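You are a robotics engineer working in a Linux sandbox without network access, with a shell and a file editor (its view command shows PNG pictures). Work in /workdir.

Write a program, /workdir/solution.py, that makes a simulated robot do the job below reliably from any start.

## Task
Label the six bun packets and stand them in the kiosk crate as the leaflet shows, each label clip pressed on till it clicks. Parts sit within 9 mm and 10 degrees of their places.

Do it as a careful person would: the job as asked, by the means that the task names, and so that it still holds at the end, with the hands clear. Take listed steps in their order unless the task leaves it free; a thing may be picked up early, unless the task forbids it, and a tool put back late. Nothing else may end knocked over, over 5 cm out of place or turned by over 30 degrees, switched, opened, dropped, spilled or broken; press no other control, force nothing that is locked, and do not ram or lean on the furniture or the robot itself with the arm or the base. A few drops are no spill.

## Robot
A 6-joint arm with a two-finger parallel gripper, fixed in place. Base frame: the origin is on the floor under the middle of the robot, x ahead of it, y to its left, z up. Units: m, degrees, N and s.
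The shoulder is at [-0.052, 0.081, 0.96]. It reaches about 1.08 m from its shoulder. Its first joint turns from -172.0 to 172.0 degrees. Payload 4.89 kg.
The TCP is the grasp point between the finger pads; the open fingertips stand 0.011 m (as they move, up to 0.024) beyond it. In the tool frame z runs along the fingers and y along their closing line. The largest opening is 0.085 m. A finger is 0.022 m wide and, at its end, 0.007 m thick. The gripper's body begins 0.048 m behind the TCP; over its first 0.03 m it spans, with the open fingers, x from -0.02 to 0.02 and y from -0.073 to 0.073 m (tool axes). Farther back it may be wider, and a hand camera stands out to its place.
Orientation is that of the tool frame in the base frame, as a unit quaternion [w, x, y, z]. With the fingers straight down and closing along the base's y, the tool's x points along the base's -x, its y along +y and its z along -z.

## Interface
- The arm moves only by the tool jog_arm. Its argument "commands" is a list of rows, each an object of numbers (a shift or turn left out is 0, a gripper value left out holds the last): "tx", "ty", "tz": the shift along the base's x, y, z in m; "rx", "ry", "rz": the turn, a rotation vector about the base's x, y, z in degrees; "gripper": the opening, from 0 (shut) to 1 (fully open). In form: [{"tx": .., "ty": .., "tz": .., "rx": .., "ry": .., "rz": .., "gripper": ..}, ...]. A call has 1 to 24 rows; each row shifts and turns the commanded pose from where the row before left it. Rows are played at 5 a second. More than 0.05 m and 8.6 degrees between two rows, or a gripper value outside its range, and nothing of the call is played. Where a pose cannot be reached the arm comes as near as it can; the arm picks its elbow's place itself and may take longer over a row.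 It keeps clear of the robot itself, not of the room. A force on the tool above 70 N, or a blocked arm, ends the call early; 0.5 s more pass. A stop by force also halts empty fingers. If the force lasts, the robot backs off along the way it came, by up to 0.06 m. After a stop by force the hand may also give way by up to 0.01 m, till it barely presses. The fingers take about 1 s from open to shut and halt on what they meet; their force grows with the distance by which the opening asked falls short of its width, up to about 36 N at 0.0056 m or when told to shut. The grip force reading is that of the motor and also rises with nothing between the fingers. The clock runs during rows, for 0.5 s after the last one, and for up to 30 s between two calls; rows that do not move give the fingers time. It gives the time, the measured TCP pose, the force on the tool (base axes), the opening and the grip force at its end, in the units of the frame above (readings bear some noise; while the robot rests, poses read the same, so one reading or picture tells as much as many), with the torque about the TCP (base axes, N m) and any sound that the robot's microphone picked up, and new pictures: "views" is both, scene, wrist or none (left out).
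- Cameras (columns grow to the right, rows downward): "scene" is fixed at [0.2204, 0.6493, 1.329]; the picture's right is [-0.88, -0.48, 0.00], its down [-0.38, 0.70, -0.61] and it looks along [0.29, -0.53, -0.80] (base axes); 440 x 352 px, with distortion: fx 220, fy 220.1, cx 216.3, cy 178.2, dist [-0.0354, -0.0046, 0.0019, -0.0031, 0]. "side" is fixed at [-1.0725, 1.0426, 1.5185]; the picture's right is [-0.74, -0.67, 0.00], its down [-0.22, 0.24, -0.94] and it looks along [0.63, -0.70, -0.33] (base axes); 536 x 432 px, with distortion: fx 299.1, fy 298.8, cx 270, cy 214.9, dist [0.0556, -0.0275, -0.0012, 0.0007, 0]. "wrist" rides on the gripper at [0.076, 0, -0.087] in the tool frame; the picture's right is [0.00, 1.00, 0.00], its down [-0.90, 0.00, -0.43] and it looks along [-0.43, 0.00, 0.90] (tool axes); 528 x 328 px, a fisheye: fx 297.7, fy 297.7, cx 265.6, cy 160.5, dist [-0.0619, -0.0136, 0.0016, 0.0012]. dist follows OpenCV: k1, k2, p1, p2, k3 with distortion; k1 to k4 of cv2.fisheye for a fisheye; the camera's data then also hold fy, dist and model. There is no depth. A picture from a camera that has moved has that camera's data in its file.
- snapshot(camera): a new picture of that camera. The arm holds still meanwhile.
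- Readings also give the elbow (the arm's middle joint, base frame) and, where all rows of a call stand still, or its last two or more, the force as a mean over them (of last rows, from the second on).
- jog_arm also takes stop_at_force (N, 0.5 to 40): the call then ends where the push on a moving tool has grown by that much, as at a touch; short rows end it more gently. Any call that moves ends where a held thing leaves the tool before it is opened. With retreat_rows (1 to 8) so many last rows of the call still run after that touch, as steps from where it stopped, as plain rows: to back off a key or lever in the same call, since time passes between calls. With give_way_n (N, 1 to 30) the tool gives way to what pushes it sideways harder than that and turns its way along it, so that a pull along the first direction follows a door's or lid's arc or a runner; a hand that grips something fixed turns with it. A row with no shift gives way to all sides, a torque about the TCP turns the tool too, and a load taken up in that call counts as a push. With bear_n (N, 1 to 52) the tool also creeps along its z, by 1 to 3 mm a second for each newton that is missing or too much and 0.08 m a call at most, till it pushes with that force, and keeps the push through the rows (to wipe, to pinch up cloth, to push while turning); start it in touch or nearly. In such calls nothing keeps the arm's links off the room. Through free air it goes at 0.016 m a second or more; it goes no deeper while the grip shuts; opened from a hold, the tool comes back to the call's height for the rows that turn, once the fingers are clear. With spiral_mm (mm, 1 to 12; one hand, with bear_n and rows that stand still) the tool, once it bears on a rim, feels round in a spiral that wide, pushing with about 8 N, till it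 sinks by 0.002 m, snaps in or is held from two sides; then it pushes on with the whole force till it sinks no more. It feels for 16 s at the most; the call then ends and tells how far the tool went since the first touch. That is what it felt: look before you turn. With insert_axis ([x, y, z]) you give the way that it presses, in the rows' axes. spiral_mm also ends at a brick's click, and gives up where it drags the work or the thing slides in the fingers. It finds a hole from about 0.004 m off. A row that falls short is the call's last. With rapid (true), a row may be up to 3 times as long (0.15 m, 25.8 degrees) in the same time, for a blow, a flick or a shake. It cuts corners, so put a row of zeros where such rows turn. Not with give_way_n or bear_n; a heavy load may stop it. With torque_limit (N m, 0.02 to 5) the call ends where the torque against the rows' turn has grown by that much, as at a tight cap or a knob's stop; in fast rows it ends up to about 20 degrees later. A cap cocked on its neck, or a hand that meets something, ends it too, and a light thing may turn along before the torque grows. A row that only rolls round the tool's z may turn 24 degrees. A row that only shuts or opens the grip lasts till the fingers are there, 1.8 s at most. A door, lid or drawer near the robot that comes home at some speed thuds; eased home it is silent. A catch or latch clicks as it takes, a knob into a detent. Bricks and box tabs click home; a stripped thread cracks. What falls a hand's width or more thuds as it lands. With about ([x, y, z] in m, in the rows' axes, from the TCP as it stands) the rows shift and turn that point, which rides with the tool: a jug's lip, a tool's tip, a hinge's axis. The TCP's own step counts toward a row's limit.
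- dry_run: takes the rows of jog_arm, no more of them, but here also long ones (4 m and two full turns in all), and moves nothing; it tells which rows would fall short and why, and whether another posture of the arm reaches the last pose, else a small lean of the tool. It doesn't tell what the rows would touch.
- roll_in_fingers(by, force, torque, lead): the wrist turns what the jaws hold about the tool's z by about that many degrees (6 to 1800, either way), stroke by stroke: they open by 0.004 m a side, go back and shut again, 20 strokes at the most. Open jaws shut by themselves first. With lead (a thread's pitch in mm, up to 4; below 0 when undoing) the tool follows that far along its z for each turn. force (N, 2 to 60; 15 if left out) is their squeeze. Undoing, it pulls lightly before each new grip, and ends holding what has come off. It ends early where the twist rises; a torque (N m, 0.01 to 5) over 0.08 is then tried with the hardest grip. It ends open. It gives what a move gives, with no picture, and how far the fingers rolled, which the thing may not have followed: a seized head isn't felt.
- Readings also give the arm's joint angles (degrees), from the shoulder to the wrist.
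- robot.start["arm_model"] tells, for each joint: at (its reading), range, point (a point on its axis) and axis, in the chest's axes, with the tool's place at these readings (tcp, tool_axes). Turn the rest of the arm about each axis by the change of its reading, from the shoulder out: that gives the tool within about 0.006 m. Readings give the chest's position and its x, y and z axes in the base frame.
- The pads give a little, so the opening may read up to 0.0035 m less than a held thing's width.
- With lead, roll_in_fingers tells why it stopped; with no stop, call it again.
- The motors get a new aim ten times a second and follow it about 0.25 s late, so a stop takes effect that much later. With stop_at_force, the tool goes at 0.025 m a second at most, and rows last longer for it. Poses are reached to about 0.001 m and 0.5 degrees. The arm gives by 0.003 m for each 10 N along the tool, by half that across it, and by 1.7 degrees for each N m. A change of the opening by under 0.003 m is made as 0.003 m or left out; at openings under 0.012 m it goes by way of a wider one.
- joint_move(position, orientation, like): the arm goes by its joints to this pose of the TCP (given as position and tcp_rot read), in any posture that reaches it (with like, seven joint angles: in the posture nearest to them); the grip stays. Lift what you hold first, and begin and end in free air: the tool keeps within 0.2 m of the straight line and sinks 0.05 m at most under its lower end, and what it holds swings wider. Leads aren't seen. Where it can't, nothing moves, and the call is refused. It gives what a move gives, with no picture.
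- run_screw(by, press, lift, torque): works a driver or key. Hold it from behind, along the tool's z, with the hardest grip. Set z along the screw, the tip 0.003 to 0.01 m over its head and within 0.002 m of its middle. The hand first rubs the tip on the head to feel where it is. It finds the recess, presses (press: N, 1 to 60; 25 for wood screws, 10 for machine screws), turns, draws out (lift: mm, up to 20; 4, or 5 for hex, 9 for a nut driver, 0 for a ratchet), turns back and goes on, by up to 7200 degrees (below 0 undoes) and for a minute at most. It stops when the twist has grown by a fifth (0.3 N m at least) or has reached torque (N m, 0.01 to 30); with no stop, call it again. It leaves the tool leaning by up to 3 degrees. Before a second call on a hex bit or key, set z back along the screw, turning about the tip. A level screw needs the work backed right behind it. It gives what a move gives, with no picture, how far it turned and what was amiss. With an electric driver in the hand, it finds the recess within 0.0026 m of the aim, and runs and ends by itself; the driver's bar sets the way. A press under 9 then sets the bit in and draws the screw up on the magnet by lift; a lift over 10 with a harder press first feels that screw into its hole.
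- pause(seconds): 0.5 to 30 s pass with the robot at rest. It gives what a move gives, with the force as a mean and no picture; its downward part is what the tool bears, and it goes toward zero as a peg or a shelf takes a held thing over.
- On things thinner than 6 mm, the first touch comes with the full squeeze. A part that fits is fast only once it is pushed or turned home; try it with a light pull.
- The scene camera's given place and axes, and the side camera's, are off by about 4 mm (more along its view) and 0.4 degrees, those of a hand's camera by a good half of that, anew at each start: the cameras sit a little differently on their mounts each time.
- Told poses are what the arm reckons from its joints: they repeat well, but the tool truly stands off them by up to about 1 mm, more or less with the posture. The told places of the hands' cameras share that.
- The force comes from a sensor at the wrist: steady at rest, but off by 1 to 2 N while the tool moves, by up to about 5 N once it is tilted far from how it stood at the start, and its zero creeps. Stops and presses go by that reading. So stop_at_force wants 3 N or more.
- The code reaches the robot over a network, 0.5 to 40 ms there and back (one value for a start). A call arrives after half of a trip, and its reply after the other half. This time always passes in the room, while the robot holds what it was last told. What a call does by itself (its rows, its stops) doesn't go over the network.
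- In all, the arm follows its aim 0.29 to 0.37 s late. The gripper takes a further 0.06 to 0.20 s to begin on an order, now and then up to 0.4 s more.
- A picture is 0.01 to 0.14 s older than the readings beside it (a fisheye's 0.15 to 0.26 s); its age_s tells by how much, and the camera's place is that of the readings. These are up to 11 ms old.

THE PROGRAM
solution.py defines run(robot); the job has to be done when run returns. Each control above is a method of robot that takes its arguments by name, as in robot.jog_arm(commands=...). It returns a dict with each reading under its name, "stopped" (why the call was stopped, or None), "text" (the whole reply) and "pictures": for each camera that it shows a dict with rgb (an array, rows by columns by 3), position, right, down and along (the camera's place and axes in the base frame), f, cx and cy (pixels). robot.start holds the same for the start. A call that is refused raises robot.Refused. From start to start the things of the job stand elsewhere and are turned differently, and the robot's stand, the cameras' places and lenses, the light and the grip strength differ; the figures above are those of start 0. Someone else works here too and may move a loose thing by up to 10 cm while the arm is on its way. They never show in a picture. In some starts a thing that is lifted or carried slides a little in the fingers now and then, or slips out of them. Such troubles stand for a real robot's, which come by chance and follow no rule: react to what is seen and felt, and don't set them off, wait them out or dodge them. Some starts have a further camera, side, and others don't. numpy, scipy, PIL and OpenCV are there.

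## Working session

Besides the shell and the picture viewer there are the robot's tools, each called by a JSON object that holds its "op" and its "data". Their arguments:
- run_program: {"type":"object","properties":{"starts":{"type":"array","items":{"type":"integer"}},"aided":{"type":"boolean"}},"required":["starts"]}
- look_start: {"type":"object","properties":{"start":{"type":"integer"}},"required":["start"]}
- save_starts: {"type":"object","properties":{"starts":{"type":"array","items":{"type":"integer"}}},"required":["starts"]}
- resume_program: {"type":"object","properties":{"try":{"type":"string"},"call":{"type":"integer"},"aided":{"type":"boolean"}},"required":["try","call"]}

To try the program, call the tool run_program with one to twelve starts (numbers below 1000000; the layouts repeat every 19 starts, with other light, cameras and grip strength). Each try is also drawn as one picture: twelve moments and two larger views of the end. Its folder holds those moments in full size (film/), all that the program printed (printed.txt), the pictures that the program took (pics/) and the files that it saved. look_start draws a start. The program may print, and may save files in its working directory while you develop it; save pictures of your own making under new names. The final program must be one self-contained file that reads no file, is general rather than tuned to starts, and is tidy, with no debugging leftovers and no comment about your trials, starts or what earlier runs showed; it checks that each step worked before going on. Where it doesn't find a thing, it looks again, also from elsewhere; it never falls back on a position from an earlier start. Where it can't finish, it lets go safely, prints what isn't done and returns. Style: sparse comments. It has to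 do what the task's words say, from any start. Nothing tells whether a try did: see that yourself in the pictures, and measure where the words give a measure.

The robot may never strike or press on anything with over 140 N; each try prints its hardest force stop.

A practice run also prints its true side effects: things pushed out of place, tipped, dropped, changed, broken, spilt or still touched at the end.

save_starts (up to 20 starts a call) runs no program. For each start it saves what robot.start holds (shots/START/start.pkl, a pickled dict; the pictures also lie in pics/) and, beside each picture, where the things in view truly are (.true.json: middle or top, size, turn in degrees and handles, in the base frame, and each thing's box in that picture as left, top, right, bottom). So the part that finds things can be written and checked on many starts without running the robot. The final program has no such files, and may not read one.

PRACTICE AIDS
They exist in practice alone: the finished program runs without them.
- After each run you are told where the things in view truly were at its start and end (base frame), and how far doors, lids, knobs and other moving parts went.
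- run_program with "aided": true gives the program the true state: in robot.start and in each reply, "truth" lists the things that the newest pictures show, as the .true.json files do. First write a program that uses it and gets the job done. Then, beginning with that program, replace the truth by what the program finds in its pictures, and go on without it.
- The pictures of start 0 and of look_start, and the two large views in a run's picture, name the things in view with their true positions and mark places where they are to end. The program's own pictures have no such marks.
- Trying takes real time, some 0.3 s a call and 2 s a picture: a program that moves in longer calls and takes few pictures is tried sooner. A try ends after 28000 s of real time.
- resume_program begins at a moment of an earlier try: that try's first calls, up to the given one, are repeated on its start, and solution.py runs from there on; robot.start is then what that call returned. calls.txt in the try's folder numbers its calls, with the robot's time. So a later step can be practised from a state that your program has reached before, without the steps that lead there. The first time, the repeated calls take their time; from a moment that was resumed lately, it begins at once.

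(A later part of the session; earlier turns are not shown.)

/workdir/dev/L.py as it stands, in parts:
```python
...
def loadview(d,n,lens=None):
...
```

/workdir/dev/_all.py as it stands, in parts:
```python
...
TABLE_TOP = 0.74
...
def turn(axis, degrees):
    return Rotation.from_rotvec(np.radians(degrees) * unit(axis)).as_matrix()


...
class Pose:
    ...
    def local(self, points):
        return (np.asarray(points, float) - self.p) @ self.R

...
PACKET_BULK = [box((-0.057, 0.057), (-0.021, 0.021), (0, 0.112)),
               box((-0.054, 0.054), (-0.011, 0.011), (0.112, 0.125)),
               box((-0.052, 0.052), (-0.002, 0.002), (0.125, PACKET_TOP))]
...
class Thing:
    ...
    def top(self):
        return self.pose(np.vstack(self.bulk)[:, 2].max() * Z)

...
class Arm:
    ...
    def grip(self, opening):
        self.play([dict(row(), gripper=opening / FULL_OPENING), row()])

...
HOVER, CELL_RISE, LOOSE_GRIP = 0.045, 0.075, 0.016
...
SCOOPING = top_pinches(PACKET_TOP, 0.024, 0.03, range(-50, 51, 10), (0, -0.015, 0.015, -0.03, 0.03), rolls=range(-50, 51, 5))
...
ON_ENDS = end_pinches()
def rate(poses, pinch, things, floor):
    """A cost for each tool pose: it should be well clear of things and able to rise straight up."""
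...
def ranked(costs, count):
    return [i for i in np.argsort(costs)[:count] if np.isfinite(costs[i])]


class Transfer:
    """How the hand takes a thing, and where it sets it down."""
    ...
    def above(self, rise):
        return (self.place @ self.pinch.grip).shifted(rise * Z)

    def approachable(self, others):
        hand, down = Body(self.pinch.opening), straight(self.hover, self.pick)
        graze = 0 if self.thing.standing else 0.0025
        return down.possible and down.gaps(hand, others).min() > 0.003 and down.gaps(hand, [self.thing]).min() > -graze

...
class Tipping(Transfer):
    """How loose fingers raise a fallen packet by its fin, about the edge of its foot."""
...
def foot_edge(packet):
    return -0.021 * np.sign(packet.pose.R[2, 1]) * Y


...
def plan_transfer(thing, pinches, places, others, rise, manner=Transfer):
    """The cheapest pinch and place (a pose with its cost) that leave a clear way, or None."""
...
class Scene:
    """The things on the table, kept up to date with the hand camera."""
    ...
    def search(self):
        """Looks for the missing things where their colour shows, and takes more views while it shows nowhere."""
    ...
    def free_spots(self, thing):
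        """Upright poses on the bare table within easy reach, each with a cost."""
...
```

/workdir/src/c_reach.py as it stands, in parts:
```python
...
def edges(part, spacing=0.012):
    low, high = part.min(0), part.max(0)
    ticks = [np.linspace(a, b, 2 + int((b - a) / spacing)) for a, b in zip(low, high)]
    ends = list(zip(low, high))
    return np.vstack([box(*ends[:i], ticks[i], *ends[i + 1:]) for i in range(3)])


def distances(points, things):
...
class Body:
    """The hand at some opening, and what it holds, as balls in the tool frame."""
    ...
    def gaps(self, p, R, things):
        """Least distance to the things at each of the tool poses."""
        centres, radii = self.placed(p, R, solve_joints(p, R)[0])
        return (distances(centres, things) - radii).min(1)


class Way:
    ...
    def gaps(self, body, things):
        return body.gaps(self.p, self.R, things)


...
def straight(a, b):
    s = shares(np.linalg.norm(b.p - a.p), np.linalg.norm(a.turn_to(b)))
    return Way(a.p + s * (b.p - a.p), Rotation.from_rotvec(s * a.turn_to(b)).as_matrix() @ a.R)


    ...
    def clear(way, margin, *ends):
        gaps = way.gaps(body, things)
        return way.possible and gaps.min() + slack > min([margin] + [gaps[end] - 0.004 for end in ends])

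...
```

```bash
cd /workdir/dev && cat >> L.py <<'E'
def view_after(run,pattern,k=0):
    L=open(f'/workdir/runs/{run}/log.txt').read(); m=list(re.finditer(pattern,L))[k]
    return loadview(f'/workdir/runs/{run}',int(re.search(r'view (\d+)',L[m.end():]).group(1)))
E
cat > t35.py <<'E'
from L import *
import collections
for run in ('024_start30','024_start31','024_start34'):
    v=view_after(run,r'\] set_aside cocoa.*TILT'); t=[t for t in v.loose if not t.standing][0]; others=[o for o in v.things if o is not t]+v.fixtures
    pose, foot = t.pose, t.pose(foot_edge(t))
    stood = Pose(foot, turn(np.cross(pose.R[:, 2], Z), pose.tilt)) @ Pose(-foot) @ pose
    corners = stood(np.vstack([edges(part) for part in PACKET_BULK]))
    print(run,pose.R[2].round(2),foot,[(o.kind,round(distances(corners,[o]).min(),3)) for o in others if distances(corners,[o]).min()<0.03],'site',v.site.local(t.top))
    c=rate([pose@p.pose for p in SCOOPING],SCOOPING[0],others,t.lowest); c0=rate([pose@p.pose for p in SCOOPING],SCOOPING[0],[],t.lowest)
    e=rate([stood@p.grip for p in SCOOPING],SCOOPING[0],others,TABLE_TOP)
    print('  picks',np.isfinite(c0).sum(),np.isfinite(c).sum(),'ends',np.isfinite(e).sum(),'both',np.isfinite(c+e).sum(),[(o.kind,np.isfinite(rate([pose@p.pose for p in SCOOPING],SCOOPING[0],[o],t.lowest)).sum()) for o in others if distances(t.top[None],[o])[0]<0.12])
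    why=collections.Counter()
    for k in np.flatnonzero(np.isfinite(c+e)):
        p=Tipping(t,SCOOPING[k],stood,0); a=p.arc; hand, down = Body(0.03), straight(p.hover, p.pick)
        why[(bool(a.possible),bool(a.drawn_in<0.0005),bool(down.possible),bool(down.gaps(hand,others).min()>0.003),bool(down.gaps(hand,[t]).min()>-0.0025),bool(a.gaps(Body(0.016),others).min()>0.003))]+=1
    print('  ',why)
E
python3 t35.py
```

```text
024_start30 [-0.01  0.91  0.42] [0.4572 0.3427 0.7405] [] site [-0.4726 -0.0697  0.0863]
  picks 1327 0 ends 1092 both 0 [('grey', np.int64(0))]
   Counter()
024_start31 [0.01 0.98 0.22] [0.5155 0.241  0.7408] [('sugared', np.float64(-0.001))] site [-0.191  -0.175   0.0558]
  picks 1209 214 ends 1890 both 197 [('wood', np.int64(857)), ('cocoa', np.int64(1071)), ('green', np.int64(471)), ('red', np.int64(853))]
   Counter({(True, True, True, True, True, True): 91, (True, True, True, True, False, True): 52, (True, True, True, False, False, True): 34, (True, True, True, False, True, True): 16, (True, True, True, False, False, False): 3, (True, True, True, True, False, False): 1})
024_start34 [0.   0.93 0.37] [0.7056 0.4695 0.7401] [] site [-0.1347  0.1002  0.0779]
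  picks 747 2 ends 651 both 2 [('wood', np.int64(30)), ('sugared', np.int64(525))]
   Counter({(True, True, True, False, False, True): 2})
```

```bash
cd /workdir/dev && cat > t36.py <<'E'
from L import *
import collections
class A: pass
for run in ('024_start27','024_start30','024_start31','024_start34'):
    L=open(f'/workdir/runs/{run}/log.txt').read(); n0=int(re.search(r'DROP blue.*?view (\d+)',L,re.S).group(1))
    v=view_after(run,r'\] set_aside blue.*TILT'); t=[t for t in v.loose if not t.standing and t.kind=='blue'][0]; others=[o for o in v.things if o is not t]+v.fixtures
    sc=Scene(None); sc.site=v.site; sc.views=[loadview('/workdir/runs/'+run,n,v.lens) for n in range(n0,n0+6)]; sc.loose=v.things; sc.fixtures=v.fixtures
    places=sc.free_spots(t); up=[p for p in places if p[1]<79]
    c=rate([t.pose@p.pose for p in ON_ENDS],ON_ENDS[0],others,t.lowest)
    print(run,len(places),len(up),np.isfinite(c).sum(),sorted({round(Pose(R=ON_ENDS[k].grip.R@np.diag([-1,1,-1])).tilt) for k in np.flatnonzero(np.isfinite(c))}))
    why=collections.Counter()
    for k in np.flatnonzero(np.isfinite(c)):
        e=rate([p@ON_ENDS[k].grip for p,_ in up],ON_ENDS[k],others,TABLE_TOP)
        for j in ranked(e,3):
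            p=Transfer(t,ON_ENDS[k],up[j][0],0); into=straight(p.above(HOVER),p.above(0))
            why[(round(Pose(R=ON_ENDS[k].grip.R@np.diag([-1,1,-1])).tilt),bool(into.possible),bool(p.approachable(others)),bool(p.clear(others,HOVER)))]+=1
        if not np.isfinite(e).any(): why['no end',round(Pose(R=ON_ENDS[k].grip.R@np.diag([-1,1,-1])).tilt)]+=1
    print('  ',dict(why))
    t0=time.time(); p=plan_transfer(t,ON_ENDS,places,others,HOVER); print('  ',p.cost,time.time()-t0)
E
python3 t36.py
```

```text
024_start27 540 270 43 [60, 75, 90]
   {('no end', 60): 10, ('no end', 75): 11, ('no end', 90): 22}
   87.05107773268155 1.5664288997650146
024_start30 372 186 20 [90]
   {('no end', 90): 20}
   92.65153974600426 0.42291855812072754
024_start31 720 360 10 [90]
   {('no end', 90): 10}
   84.6957990414084 0.46720075607299805
024_start34 720 360 56 [50, 60, 75, 90]
   {('no end', 90): 20, ('no end', 75): 16, (60, True, True, True): 18, (50, True, True, True): 12, ('no end', 50): 4, ('no end', 60): 6}
   12.761224729618021 0.6098835468292236
```

```bash
cd /workdir; ls; wc -l src/*.py; ls dev; ls runs 2>/dev/null | tail
```

```text
dev
pics
runs
shots
solution.py
src
start0
v
  193 src/a_head.py
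  359 src/b_vision.py
  167 src/bb_find.py
  176 src/c_reach.py
   63 src/d_arm.py
  143 src/e_plan.py
  459 src/f_job.py
 1560 total
F.pkl
L.py
_all.py
base.py
cam.py
checks.pkl
collect.py
drop.py
e1.py
kin.py
label.py
labels.pkl
lay.py
lg.sh
mk.py
mont.py
nb.pkl
src_v1
sub.py
sv.py
t1.py
t10.py
t11.py
t12.py
t13.py
t14.py
t15.py
t16.py
t17.py
t18.py
t19.py
t2.py
t20.py
t21.py
t22.py
t23.py
t24.py
t25.py
t26.py
t27.py
t28.py
t29.py
t3.py
t30.py
t31.py
t32.py
t33.py
t34.py
t35.py
t36.py
t4.py
t5.py
t6.py
t7.py
t8.py
t9.py
topple.py
x1.py
xy.pkl
z_debug.py
017_start27
018_start27
019_start27
020_start27
021_start27
022_start29
024_start27
024_start30
024_start31
024_start34
```

```bash
cd /workdir; cat src/a_head.py src/b_vision.py
```

```text
"""Stands six bun packets in the kiosk crate and presses a label clip onto each.

Frames: a packet's origin is the middle of its foot, a clip's the middle of its top, the
crate's the middle of its underside. x runs along the thing, z up; the crate's y points back.
"""
import collections
import itertools
import re

import cv2
import numpy as np
from scipy import ndimage
from scipy.optimize import least_squares
from scipy.spatial.transform import Rotation

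X, Y, Z = np.eye(3)

# The leaflet's steps in their order: buns, clip colour, the row's y in the crate.
ORDER = (('cocoa', 'blue', 0.072), ('sugared', 'green', 0.0), ('golden', 'red', -0.072))
COLUMNS = (0.069, -0.069)
BUN_KINDS = tuple(step[0] for step in ORDER)
CLIP_KINDS = tuple(step[1] for step in ORDER)
NAMES = {kind: kind + (' packet' if kind in BUN_KINDS else ' clip') for kind in BUN_KINDS + CLIP_KINDS}

TABLE_TOP = 0.74
CRATE_RIM, DIVIDERS, CRATE_FLOOR = 0.0695, 0.0423, 0.008
PACKET_TOP = 0.158
CLIP_ON_RAIL, CLIP_HOME = 0.052, 0.16
FULL_OPENING = 0.085
LENS = np.array([0.076, 0.0, -0.087])


class Trouble(Exception):
    """A step did not work out."""


# ---------------------------------------------------------------- geometry

def unit(v):
    v = np.asarray(v, float)
    return v / (np.linalg.norm(v, axis=-1, keepdims=True) + 1e-12)


def turn(axis, degrees):
    return Rotation.from_rotvec(np.radians(degrees) * unit(axis)).as_matrix()


def bearing(v):
    return np.degrees(np.arctan2(v[1], v[0]))


def direction(degrees):
    return turn(Z, degrees)[:, 0]


def wrap(degrees, period=360):
    return (degrees + period / 2) % period - period / 2


class Pose:
    def __init__(self, p=(0, 0, 0), R=np.eye(3)):
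        self.p, self.R = np.array(p, float), np.array(R, float)

    def __matmul__(self, other):
        return Pose(self(other.p), self.R @ other.R)

    def __call__(self, points):
        return np.asarray(points, float) @ self.R.T + self.p

    def local(self, points):
        return (np.asarray(points, float) - self.p) @ self.R

    def inv(self):
        return Pose(-self.p @ self.R, self.R.T)

    def shifted(self, offset):
        return Pose(self.p + offset, self.R)

    def nudged(self, step):
        """Shifted by step[:3] and turned by the rotation vector step[3:], in its own axes."""
        return self @ Pose(step[:3], Rotation.from_rotvec(step[3:]).as_matrix())

    def turn_to(self, other):
        return Rotation.from_matrix(other.R @ self.R.T).as_rotvec()

    def toward(self, other, share):
        rest = Rotation.from_rotvec(share * self.turn_to(other)).as_matrix()
        return Pose(self.p + share * (other.p - self.p), rest @ self.R)

    @property
    def yaw(self):
        return bearing(self.R[:, 0])

    @property
    def tilt(self):
        return np.degrees(np.arccos(np.clip(self.R[2, 2], -1, 1)))


def upright(p, yaw):
    return Pose(p, turn(Z, yaw))


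HALF_TURN = upright((0, 0, 0), 180)


def hand_axes(heading, pitch=0.0, roll=0.0):
    """Fingers down, camera looking toward the heading; pitch swings the fingertips that way."""
    return turn(Z, heading) @ turn(Y, -pitch) @ turn(X, roll) @ np.diag([-1.0, 1.0, -1.0])


def box(xs, ys, zs):
    return np.array(list(itertools.product(xs, ys, zs)), float)


def bun(centre):
    k = np.arange(160) + 0.5
    height = 1 - 2 * k / len(k)
    ring, angle = np.sqrt(1 - height ** 2), k * np.pi * (3 - np.sqrt(5))
    ball = np.stack([ring * np.cos(angle), ring * np.sin(angle), height], 1)
    return centre + np.sign(ball) * np.abs(ball) ** BUN_ROUNDNESS * BUN_RADII


def clip_leg(side):
    return np.array([(x, side * y, z) for x in (-0.031, 0.031)
                     for y, z in ((0.0, 0.0), (0.0027, 0.0), (0.0038, -0.03), (0.005, -0.03))])


BUN_RADII, BUN_ROUNDNESS = np.array([0.0253, 0.0187, 0.0243]), 0.85
BUN_CENTRES = box((-0.028, 0.028), (0,), (0.031, 0.085))
PACKET_LOOK = [bun(c) for c in BUN_CENTRES]
LOWER_BUNS, UPPER_BUNS = PACKET_LOOK[0::2], PACKET_LOOK[1::2]
PACKET_BULK = [box((-0.057, 0.057), (-0.021, 0.021), (0, 0.112)),
               box((-0.054, 0.054), (-0.011, 0.011), (0.112, 0.125)),
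               box((-0.052, 0.052), (-0.002, 0.002), (0.125, PACKET_TOP))]
CLIP_SHAPE = [clip_leg(-1), clip_leg(1)]
CRATE_SHAPE = (
    [box((s * 0.133, s * 0.145), (-0.108, 0.108), (0, CRATE_RIM)) for s in (-1, 1)]
    + [box((-0.145, 0.145), (s * 0.1, s * 0.108), (0, CRATE_RIM)) for s in (-1, 1)]
    + [box((-0.133, 0.133), (s * 0.0285, s * 0.0435), (0, DIVIDERS)) for s in (-1, 1)]
    + [box((-0.005, 0.005), (-0.1, 0.1), (0, DIVIDERS))])
CRATE_SOLID = box((-0.145, 0.145), (-0.108, 0.108), (0, CRATE_RIM))
LEAFLET_FACE = np.vstack([box((-0.21, 0.21), (0,), (0,)), box((-0.21, 0.21), (0.187,), (0.266,))])
RAIL_SHAPE = [box((-0.235, 0.235), (-0.02, 0.02), (0, 0.012))]


class Thing:
    """A kind (its colour class), a pose, and convex parts: those that show and those that touch."""

    def __init__(self, kind, pose, look=None, bulk=None):
        self.kind, self.pose, self.name = kind, pose, NAMES.get(kind)
        self.look = look or (PACKET_LOOK if kind in BUN_KINDS else CLIP_SHAPE)
        self.bulk = bulk or (PACKET_BULK if kind in BUN_KINDS else self.look)

    def at(self, pose):
        return Thing(self.kind, pose, self.look, self.bulk)

    @property
    def standing(self):
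        return self.pose.tilt < 10

    @property
    def middle(self):
        return self.pose(np.vstack(self.look).mean(0))

    @property
    def top(self):
        return self.pose(np.vstack(self.bulk)[:, 2].max() * Z)

    @property
    def lowest(self):
        return self.pose(np.vstack(self.bulk))[:, 2].min()

    def turned(self, R):
        """Turned about its middle."""
        return self.at(Pose(self.middle, R) @ Pose(-self.middle) @ self.pose)


def fingertip(opening):
    return np.sqrt(0.0571 ** 2 - (opening / 2 - 0.0049) ** 2) - 0.032


def finger_shape(opening):
    half, tip = opening / 2, fingertip(opening)
    parts = []
    for s in (-1, 1):
        parts.append(box((-0.011, 0.011), (s * half, s * (half + 0.013)), (tip - 0.04, tip)))
        parts.append(np.vstack([
            box((-0.014, 0.014), (s * (half + 0.002), s * (half + 0.018)), (tip - 0.036,)),
            box((-0.018, 0.018), (s * (half + 0.002), s * (half + 0.03)), (tip - 0.052,)),
            box((-0.018, 0.018), (s * 0.008, s * 0.062), (-0.06,))]))
    return parts


# ---------------------------------------------------------------- pictures

# Weight, then mean, spread and correlations of log(R/G), log(B/G) and log brightness, all
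# relative to the table top.
COLOURS = (
    ('table', 1.5, (0.00, 0.00, -0.01), (0.045, 0.025, 0.20), (0.16, -0.12, 0.02)),
    ('grey', 0.7, (0.14, 0.12, -0.97), (0.036, 0.057, 0.56), (0.17, 0.29, 0.49)),
    ('grey', 0.7, (0.13, 0.04, -0.34), (0.028, 0.032, 0.28), (0.39, 0.16, 0.36)),
    ('paper', 1.0, (0.20, 0.17, 0.70), (0.020, 0.028, 0.22), (-0.17, -0.23, 0.20)),
    ('pink', 1.0, (0.39, 0.25, 0.63), (0.077, 0.024, 0.11), (0.18, -0.27, 0.10)),
    ('wood', 0.6, (0.44, -0.25, -0.25), (0.057, 0.096, 0.31), (-0.88, -0.57, 0.60)),
    ('wood', 0.5, (0.38, -0.15, 0.32), (0.029, 0.055, 0.22), (-0.65, -0.57, 0.23)),
    ('wood', 0.1, (0.31, -0.02, 0.05), (0.035, 0.050, 0.28), (-0.60, 0.00, 0.00)),
    ('cocoa', 0.4, (0.28, -0.01, -0.70), (0.075, 0.040, 0.18), (-0.03, 0.00, 0.35)),
    ('cocoa', 0.7, (0.43, -0.02, -0.52), (0.069, 0.085, 0.23), (-0.54, -0.42, 0.51)),
    ('sugared', 0.2, (0.24, 0.01, -0.04), (0.028, 0.034, 0.21), (-0.23, -0.01, 0.32)),
    ('sugared', 0.3, (0.26, 0.02, 0.25), (0.028, 0.045, 0.22), (-0.69, -0.38, 0.56)),
    ('sugared', 0.5, (0.25, 0.06, 0.62), (0.025, 0.045, 0.18), (-0.74, -0.39, 0.41)),
    ('golden', 0.6, (0.54, -0.49, -0.37), (0.075, 0.205, 0.19), (-0.76, 0.12, -0.21)),
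    ('golden', 0.4, (0.61, -0.43, -0.12), (0.045, 0.144, 0.17), (-0.72, -0.48, 0.51)),
    ('red', 1.0, (1.06, 0.23, -0.19), (0.235, 0.149, 0.30), (0.79, -0.32, 0.16)),
    ('green', 1.0, (-0.43, -0.28, -0.24), (0.155, 0.102, 0.33), (0.73, 0.50, 0.85)),
    ('blue', 1.0, (-0.14, 0.64, -0.05), (0.110, 0.105, 0.31), (-0.86, 0.44, -0.19)),
)


def colour_features(rgb):
    logs = np.log(cv2.GaussianBlur(rgb.astype(np.float32), (0, 0), 0.8) + 10)
    red, green, blue = np.moveaxis(logs, -1, 0)
    return np.stack([red - green, blue - green, logs.mean(-1)], -1)


def table_colour(features, where):
    a, b, light = np.moveaxis(features, -1, 0)
    greenish = where & (a < -0.09) & (a > -0.42) & (b < -0.08) & (b > -0.45) & (light > 4.15)
    return np.median(features[greenish], 0) if greenish.mean() > 0.015 else None


def classify(features, expected):
    odds = {}
    for name, weight, mean, spread, (ab, al, bl) in COLOURS:
        cov = np.outer(spread, spread) * np.array([[1, ab, al], [ab, 1, bl], [al, bl, 1]])
        root = np.linalg.cholesky(np.linalg.inv(cov)).astype(np.float32)
        distance = (((features - np.float32(mean)) @ root) ** 2).sum(-1)
        odds[name] = odds.get(name, 0) + weight * np.prod(np.diag(root)) * (1 + distance / 6) ** -4.5
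    for name, where in expected.items():
        odds[name] = odds[name] * np.where(where, 1, 0.002)
    total = sum(odds.values())
    chance = {name: (value / total).astype(np.float32) for name, value in odds.items()}
    for names, gap in ((BUN_KINDS, 3), (CLIP_KINDS, 9), (('paper',), 15)):
        for name in names:
            chance[name] = cv2.morphologyEx(chance[name], cv2.MORPH_CLOSE, np.ones((gap, gap), np.uint8))
    return chance


def outline(points, eye, rays):
    """Angle by which each ray passes outside the convex hull of the points (negative inside)."""
    sights = unit(points - eye)
    axis = unit(sights.mean(0))
    plane = np.linalg.svd(axis[None])[2][1:]
    flat = sights @ plane.T / np.maximum(sights @ axis, 0.02)[:, None]
    ring = sights[cv2.convexHull(flat.astype(np.float32), returnPoints=False)[:, 0]]
    normals = np.cross(ring, np.roll(ring, -1, 0))
    normals = unit(normals[np.linalg.norm(normals, axis=1) > 2e-4])
    return (rays @ (normals * -np.sign(normals @ axis)[:, None]).T).max(-1)


def silhouette(thing, eye, rays):
    return np.min([outline(thing.pose(part), eye, rays) for part in thing.look], 0)


def entry(pose, part, eye, rays):
    """Distance along each ray to the part's bounding box."""
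    start, along = pose.local(eye), rays @ pose.R + 1e-12
    return np.minimum((part.min(0) - start) / along, (part.max(0) - start) / along).max(-1)


class Lens:
    """The hand camera's fisheye, and what is learnt about its mounting and colour cast."""

    def __init__(self, picture):
        self.f = np.array([picture['f'], picture.get('fy', picture['f'])])
        self.c = np.array([picture['cx'], picture['cy']])
        self.k = np.append(np.asarray(picture['dist'], float)[3::-1], 1.0)
        self.size = np.array(picture['rgb'].shape[1::-1])
        flat = (np.dstack(np.meshgrid(*map(np.arange, self.size))) - self.c) / self.f
        angle = radius = np.linalg.norm(flat, axis=-1, keepdims=True) + 1e-9
        for _ in range(12):
            angle = radius / np.polyval(self.k, angle ** 2)
        self.rays = np.dstack([flat / radius * np.sin(angle), np.cos(angle)])
        self.lit = radius[..., 0] < 0.95
        self.mount = Pose()
        self.cast = np.float32([-0.22, -0.23, 4.7])

    def project(self, points):
        radius = np.hypot(points[..., 0], points[..., 1]) + 1e-12
        angle = np.minimum(np.arctan2(radius, points[..., 2]), 1.5)
        scale = angle * np.polyval(self.k, angle ** 2) / radius
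        return points[..., :2] * scale[..., None] * self.f + self.c


class View:
    def __init__(self, picture, lens, hand, opening, zones):
        u, _, vt = np.linalg.svd(np.array([picture[k] for k in ('right', 'down', 'along')]).T)
        self.told, self.lens, self.hand = Pose(picture['position'], u @ vt), lens, hand
        self.rgb = np.asarray(picture['rgb'])
        self.light = np.log(cv2.GaussianBlur(self.rgb[..., 0].astype(np.float32), (0, 0), 0.7) + 10)
        self.features = colour_features(self.rgb)
        self.expect(zones)
        self.clear = lens.lit.copy()
        corners = [self.project(hand(dense(part))) for part in finger_shape(opening)]
        fingers = np.zeros(self.clear.shape, np.uint8)
        for pixels in corners:
            cv2.fillConvexPoly(fingers, cv2.convexHull(pixels.round().astype(np.int32)), 1)
        self.clear &= cv2.dilate(fingers, np.ones((7, 7), np.uint8)) == 0

    def expect(self, zones):
        """Sorts the pixels into colours; the zones tell where alone some of these can be."""
        rays = self.lens.rays @ self.camera.R.T
        expected = {name: outline(corners, self.camera.p, rays) < 0.015 for name, corners in zones.items()}
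        cast = table_colour(self.features, expected.get('table', self.lens.lit))
        if cast is not None:
            self.lens.cast = cast
        self.chance = classify(self.features - self.lens.cast, expected)

    @property
    def camera(self):
        return self.told @ self.lens.mount

    def project(self, points):
        return self.lens.project(self.camera.local(points))

    def sample(self, image, points):
        pixels = self.project(points)
        return ndimage.map_coordinates(image.astype(np.float32), [pixels[..., 1], pixels[..., 0]], order=1)

    def hidden(self, things, rays, depths, kind=None):
        """Rays that meet one of the things before their depth, or any thing of the given kind."""
        eye = self.camera.p
        out = np.zeros(len(rays), bool)
        for thing in things:
            for part in thing.look:
                points = thing.pose(part)
                axis = unit(points.mean(0) - eye)
                near = np.flatnonzero(rays @ axis > (unit(points - eye) @ axis).min() - 0.01)
                if len(near):
                    covers = outline(points, eye, rays[near]) < 2.5 / self.lens.f[0]
                    before = entry(thing.pose, part, eye, rays[near]) < depths[near]
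                    out[near] |= covers & (before | (thing.kind == kind))
        return out


def dense(part):
    return np.vstack([part, ((part[:, None] + part[None]) / 2).reshape(-1, 3)])


# ---------------------------------------------------------------- fitting things to pictures

class Patch:
    """The pixels of one view in and around a thing that nothing else hides."""

    def __init__(self, view, thing, others, margin, stride):
        camera, self.f = view.camera, view.lens.f[0]
        pixels = view.project(thing.pose(np.vstack(thing.look)))
        low = np.clip(pixels.min(0) - margin - 3, 0, view.lens.size).astype(int)
        high = np.clip(pixels.max(0) + margin + 3, 0, view.lens.size).astype(int)
        window = np.s_[low[1]:high[1]:stride, low[0]:high[0]:stride]
        clear = view.clear[window]
        self.eye, self.stride = camera.p, stride
        self.rays, self.seen = view.lens.rays[window][clear] @ camera.R.T, view.chance[thing.kind][window][clear]
        if len(self.seen):
            self.keep(self.distance(thing) < margin)
        centres = np.array([thing.pose(part.mean(0)) for part in thing.look]) - self.eye
        depths = np.linalg.norm(centres, axis=1)[np.argmax(self.rays @ unit(centres).T, 1)]
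        self.keep(~view.hidden(others, self.rays, depths, thing.kind))

    def keep(self, chosen):
        self.rays, self.seen = self.rays[chosen], self.seen[chosen]

    def distance(self, thing):
        return silhouette(thing, self.eye, self.rays) * self.f


def patches(thing, views, others, margin, stride):
    found = (Patch(view, thing, others, margin, stride) for view in views)
    return [patch for patch in found if len(patch.seen) * stride ** 2 > 150]


# How far each of x, y, z (m) and the turns about them (rad) may move in a fit; 0 holds it.
STANDING = (0.02, 0.02, 0, 0, 0, 0.5)
IN_FINGERS = (0.02, 0, 0, 0, 0, 0)
ANY_WAY = (0.03, 0.03, 0.03, 0.6, 0.6, 0.6)


def fit(thing, views, others, freedom, blurs=(4.0, 2.0, 1.0)):
    """Moves the thing till its silhouette covers the pixels of its colour in all views."""
    basis = np.diag(freedom)[np.flatnonzero(freedom)]
    state = np.zeros(len(basis))

    def posed(values):
        return thing.at(thing.pose.nudged(values @ basis))

    for blur in blurs:
        parts = patches(posed(state), views, others, 3 + 4 * blur, 1 + int(blur / 1.5))
        for part in parts:
            part.keep(part.distance(posed(state)) > -3 - 4 * blur)
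        parts = [part for part in parts if len(part.seen)]
        if not parts:
            break
        seen = np.concatenate([part.seen for part in parts])

        def offsets(values):
            return np.concatenate([part.distance(posed(values)) for part in parts])

        for _ in range(6):
            distance = offsets(state)
            slopes = np.array([offsets(state + 0.01 * e) - distance for e in np.eye(len(state))]) / 0.01
            model = 1 / (1 + np.exp(np.clip(1.5 * distance / blur, -30, 30)))
            jacobian = slopes * (-1.5 / blur * model * (1 - model))
            step = np.linalg.solve(jacobian @ jacobian.T + 2 * np.eye(len(state)), jacobian @ (seen - model) - 2 * state)
            state = state + step
            if np.abs(step).max() < 0.004:
                break
    return posed(state)


def agreement(thing, views, others):
    """How well the silhouette matches its colour (0 to 1), and how many pixels of it show."""
    inner, outer = [np.zeros(0)], [np.zeros(0)]
    for patch in patches(thing, views, others, 7, 1):
        distance = patch.distance(thing)
        inner.append(patch.seen[distance < -1.5])
        outer.append(patch.seen[distance > 2.5])
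    inner, outer = np.concatenate(inner), np.concatenate(outer)
    if len(inner) < 40:
        return 0.0, 0
    return max(0.0, inner.mean() - outer.sum() / (len(outer) + 20)), len(inner)


def evidence(views, kind, points, others=()):
    """Mean chance that the views show the colour at the points."""
    flat = points.reshape(-1, 3)
    total, weight = np.zeros(len(flat)), np.full(len(flat), 0.3)
    for view in views:
        sights = flat - view.camera.p
        shows = view.sample(view.clear, flat)
        shows[view.hidden(others, unit(sights), np.linalg.norm(sights, axis=1) - 0.015, kind)] = 0
        total += shows * view.sample(cv2.GaussianBlur(view.chance[kind], (0, 0), 2), flat)
        weight += shows
    return (total / weight).reshape(points.shape[:-1])


def peaks(score, size, count):
    tops = np.argwhere((score == ndimage.maximum_filter(score, size)) & (score > 0))
    return [tuple(t) for t in sorted(tops, key=lambda t: -score[tuple(t)])[:count]]


def level_grid(frame, xs, ys, z, step):
    x, y = np.meshgrid(np.arange(*xs, step), np.arange(*ys, step), indexing='ij')
    return frame(np.stack([x, y, np.full_like(x, z)], -1))


# ---------------------------------------------------------------- the crate

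# Bright top faces of the rim and dividers: the axis they run along, offset, width, half length, height.
CRATE_STRIPS = (
    [(1, s * 0.1391, 0.012, 0.092, CRATE_RIM) for s in (-1, 1)]
    + [(0, s * 0.1042, 0.008, 0.13, CRATE_RIM) for s in (-1, 1)]
    + [(0, s * 0.036, 0.015, 0.12, DIVIDERS) for s in (-1, 1)]
    + [(1, 0.0, 0.01, 0.09, DIVIDERS)])


def match_crate(views, centre, yaws):
    """The pose within 12 cm of the centre at which the crate's strips lie on bright lines, and its score."""
    step, best = 0.0025, (0, None)
    for yaw in yaws:
        frame = upright((*centre[:2], TABLE_TOP), yaw)
        grids = {z: level_grid(frame, (-0.28, 0.28), (-0.25, 0.25), z, step) for z in (CRATE_RIM, DIVIDERS)}
        flats = {z: np.array([view.sample(np.where(view.clear, view.light, np.nan), grid) for view in views])
                 for z, grid in grids.items()}
        score = 0
        for along, offset, width, half, height in CRATE_STRIPS:
            flat, beside = flats[height], int(round((width / 2 + 0.003) / step))
            ridge = np.minimum(*[flat - np.roll(flat, s * beside, 2 - along) for s in (-1, 1)])
            ridge = np.nansum(np.clip(ridge, -0.05, 0.2), 0) / (np.isfinite(ridge).sum(0) + 0.5)
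            line = ndimage.uniform_filter1d(ridge, int(2 * half / step), along)
            score = score + np.roll(line, -int(round(offset / step)), 1 - along)
        score[np.linalg.norm((grids[DIVIDERS] - frame.p)[..., :2], axis=-1) > 0.125] = 0
        if score.max() > best[0]:
            best = score.max(), upright(grids[DIVIDERS].reshape(-1, 3)[score.argmax()] - DIVIDERS * Z, yaw)
    return best


def spot_crate(view):
    """The crate's rough pose: wood of its size with table around it, and with its rim and dividers."""
    grid = level_grid(Pose(), (-0.8, 1.3), (-1.2, 1.3), TABLE_TOP + 0.05, 0.01)
    wood = ndimage.uniform_filter(evidence([view], 'wood', grid), 19)
    around = ndimage.uniform_filter(evidence([view], 'table', grid), 55)
    for spot in peaks((wood > 0.2) * wood * np.minimum(around, 0.3), 30, 3):
        score, pose = match_crate([view], grid[spot], bearing(grid[spot]) - np.arange(2, 180, 3))
        if score > 0.25:
            pose, hits, marks = fit_crate(pose, [view])
            if hits > max(70, 0.75 * marks):
                return pose
    return None


def strip_middles(view, pose, others, reach):
    """Points on the crate's strips, their sideways direction, and the pixels where their middles show."""
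    step, found = 0.00025, []
    for along, offset, width, half, height in CRATE_STRIPS:
        side = np.eye(3)[1 - along]
        line = np.linspace(-half, half, 18)[:, None] * np.eye(3)[along] + offset * side + height * Z
        shifts = np.arange(-reach - width / 2, reach + width / 2 + step / 2, step)
        across = pose(line[:, None] + shifts[:, None] * side)
        slope = ndimage.gaussian_filter1d(view.sample(view.light, across), 2, axis=1, order=1) / step
        gap = int(round(width / step))
        rise, fall = np.maximum(slope[:, :-gap], 0), np.maximum(-slope[:, gap:], 0)
        score = np.sqrt((rise + 4) * (fall + 4))
        best = score.argmax(1)
        sights = pose(line) - view.camera.p
        depths = np.linalg.norm(sights, axis=1) - 0.012
        good = (view.sample(view.clear, across).min(1) > 0.99) & (score.max(1) > 22)
        good &= ~view.hidden([*others, Thing('wood', pose, CRATE_SHAPE[:4])], unit(sights), depths)
        middles = line + (shifts[best] + width / 2)[:, None] * side
        found.append((line[good], np.tile(side, (good.sum(), 1)), view.project(pose(middles[good]))))
    return [np.vstack(column) for column in zip(*found)]


def fit_crate(pose, views, others=(), calibrate=False):
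    """Refines the crate's pose; with views from several sides also the camera's mounting."""
    lens = views[0].lens
    spread = np.array([0.05, 0.05, 0.0002, 0.2, 0.002, 0.002, 0.004] + [0.004] * 3)
    if not calibrate:
        spread = np.array([0.05, 0.05, 1e-5, 0.2])
    misses = np.zeros(0)
    for reach in (0.012, 0.007, 0.004, 0.003):
        marks = [strip_middles(view, pose, others, reach) for view in views]
        across = []
        for view, (points, sides, _) in zip(views, marks):
            along = unit(view.project(pose(points + 0.001 * np.cross(Z, sides))) - view.project(pose(points)))
            across.append(along[:, ::-1] * (1, -1))

        def unpack(values):
            v = values * spread
            return pose.nudged([*v[:3], 0, 0, v[3]]), Pose().nudged(v[4:]) if calibrate else lens.mount

        def residuals(values):
            crate, mount = unpack(values)
            errors = [((lens.project((view.told @ mount).local(crate(points))) - pixels) * normal).sum(1)
                      for view, (points, _, pixels), normal in zip(views, marks, across)]
            return np.concatenate(errors + [values])

        result = least_squares(residuals, np.zeros(len(spread)), loss='cauchy', f_scale=100 * reach + 0.2)
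        pose, lens.mount = unpack(result.x)
        misses = np.abs(result.fun[:-len(spread)])
    return pose, int((misses < 1.0).sum()), len(misses)
```

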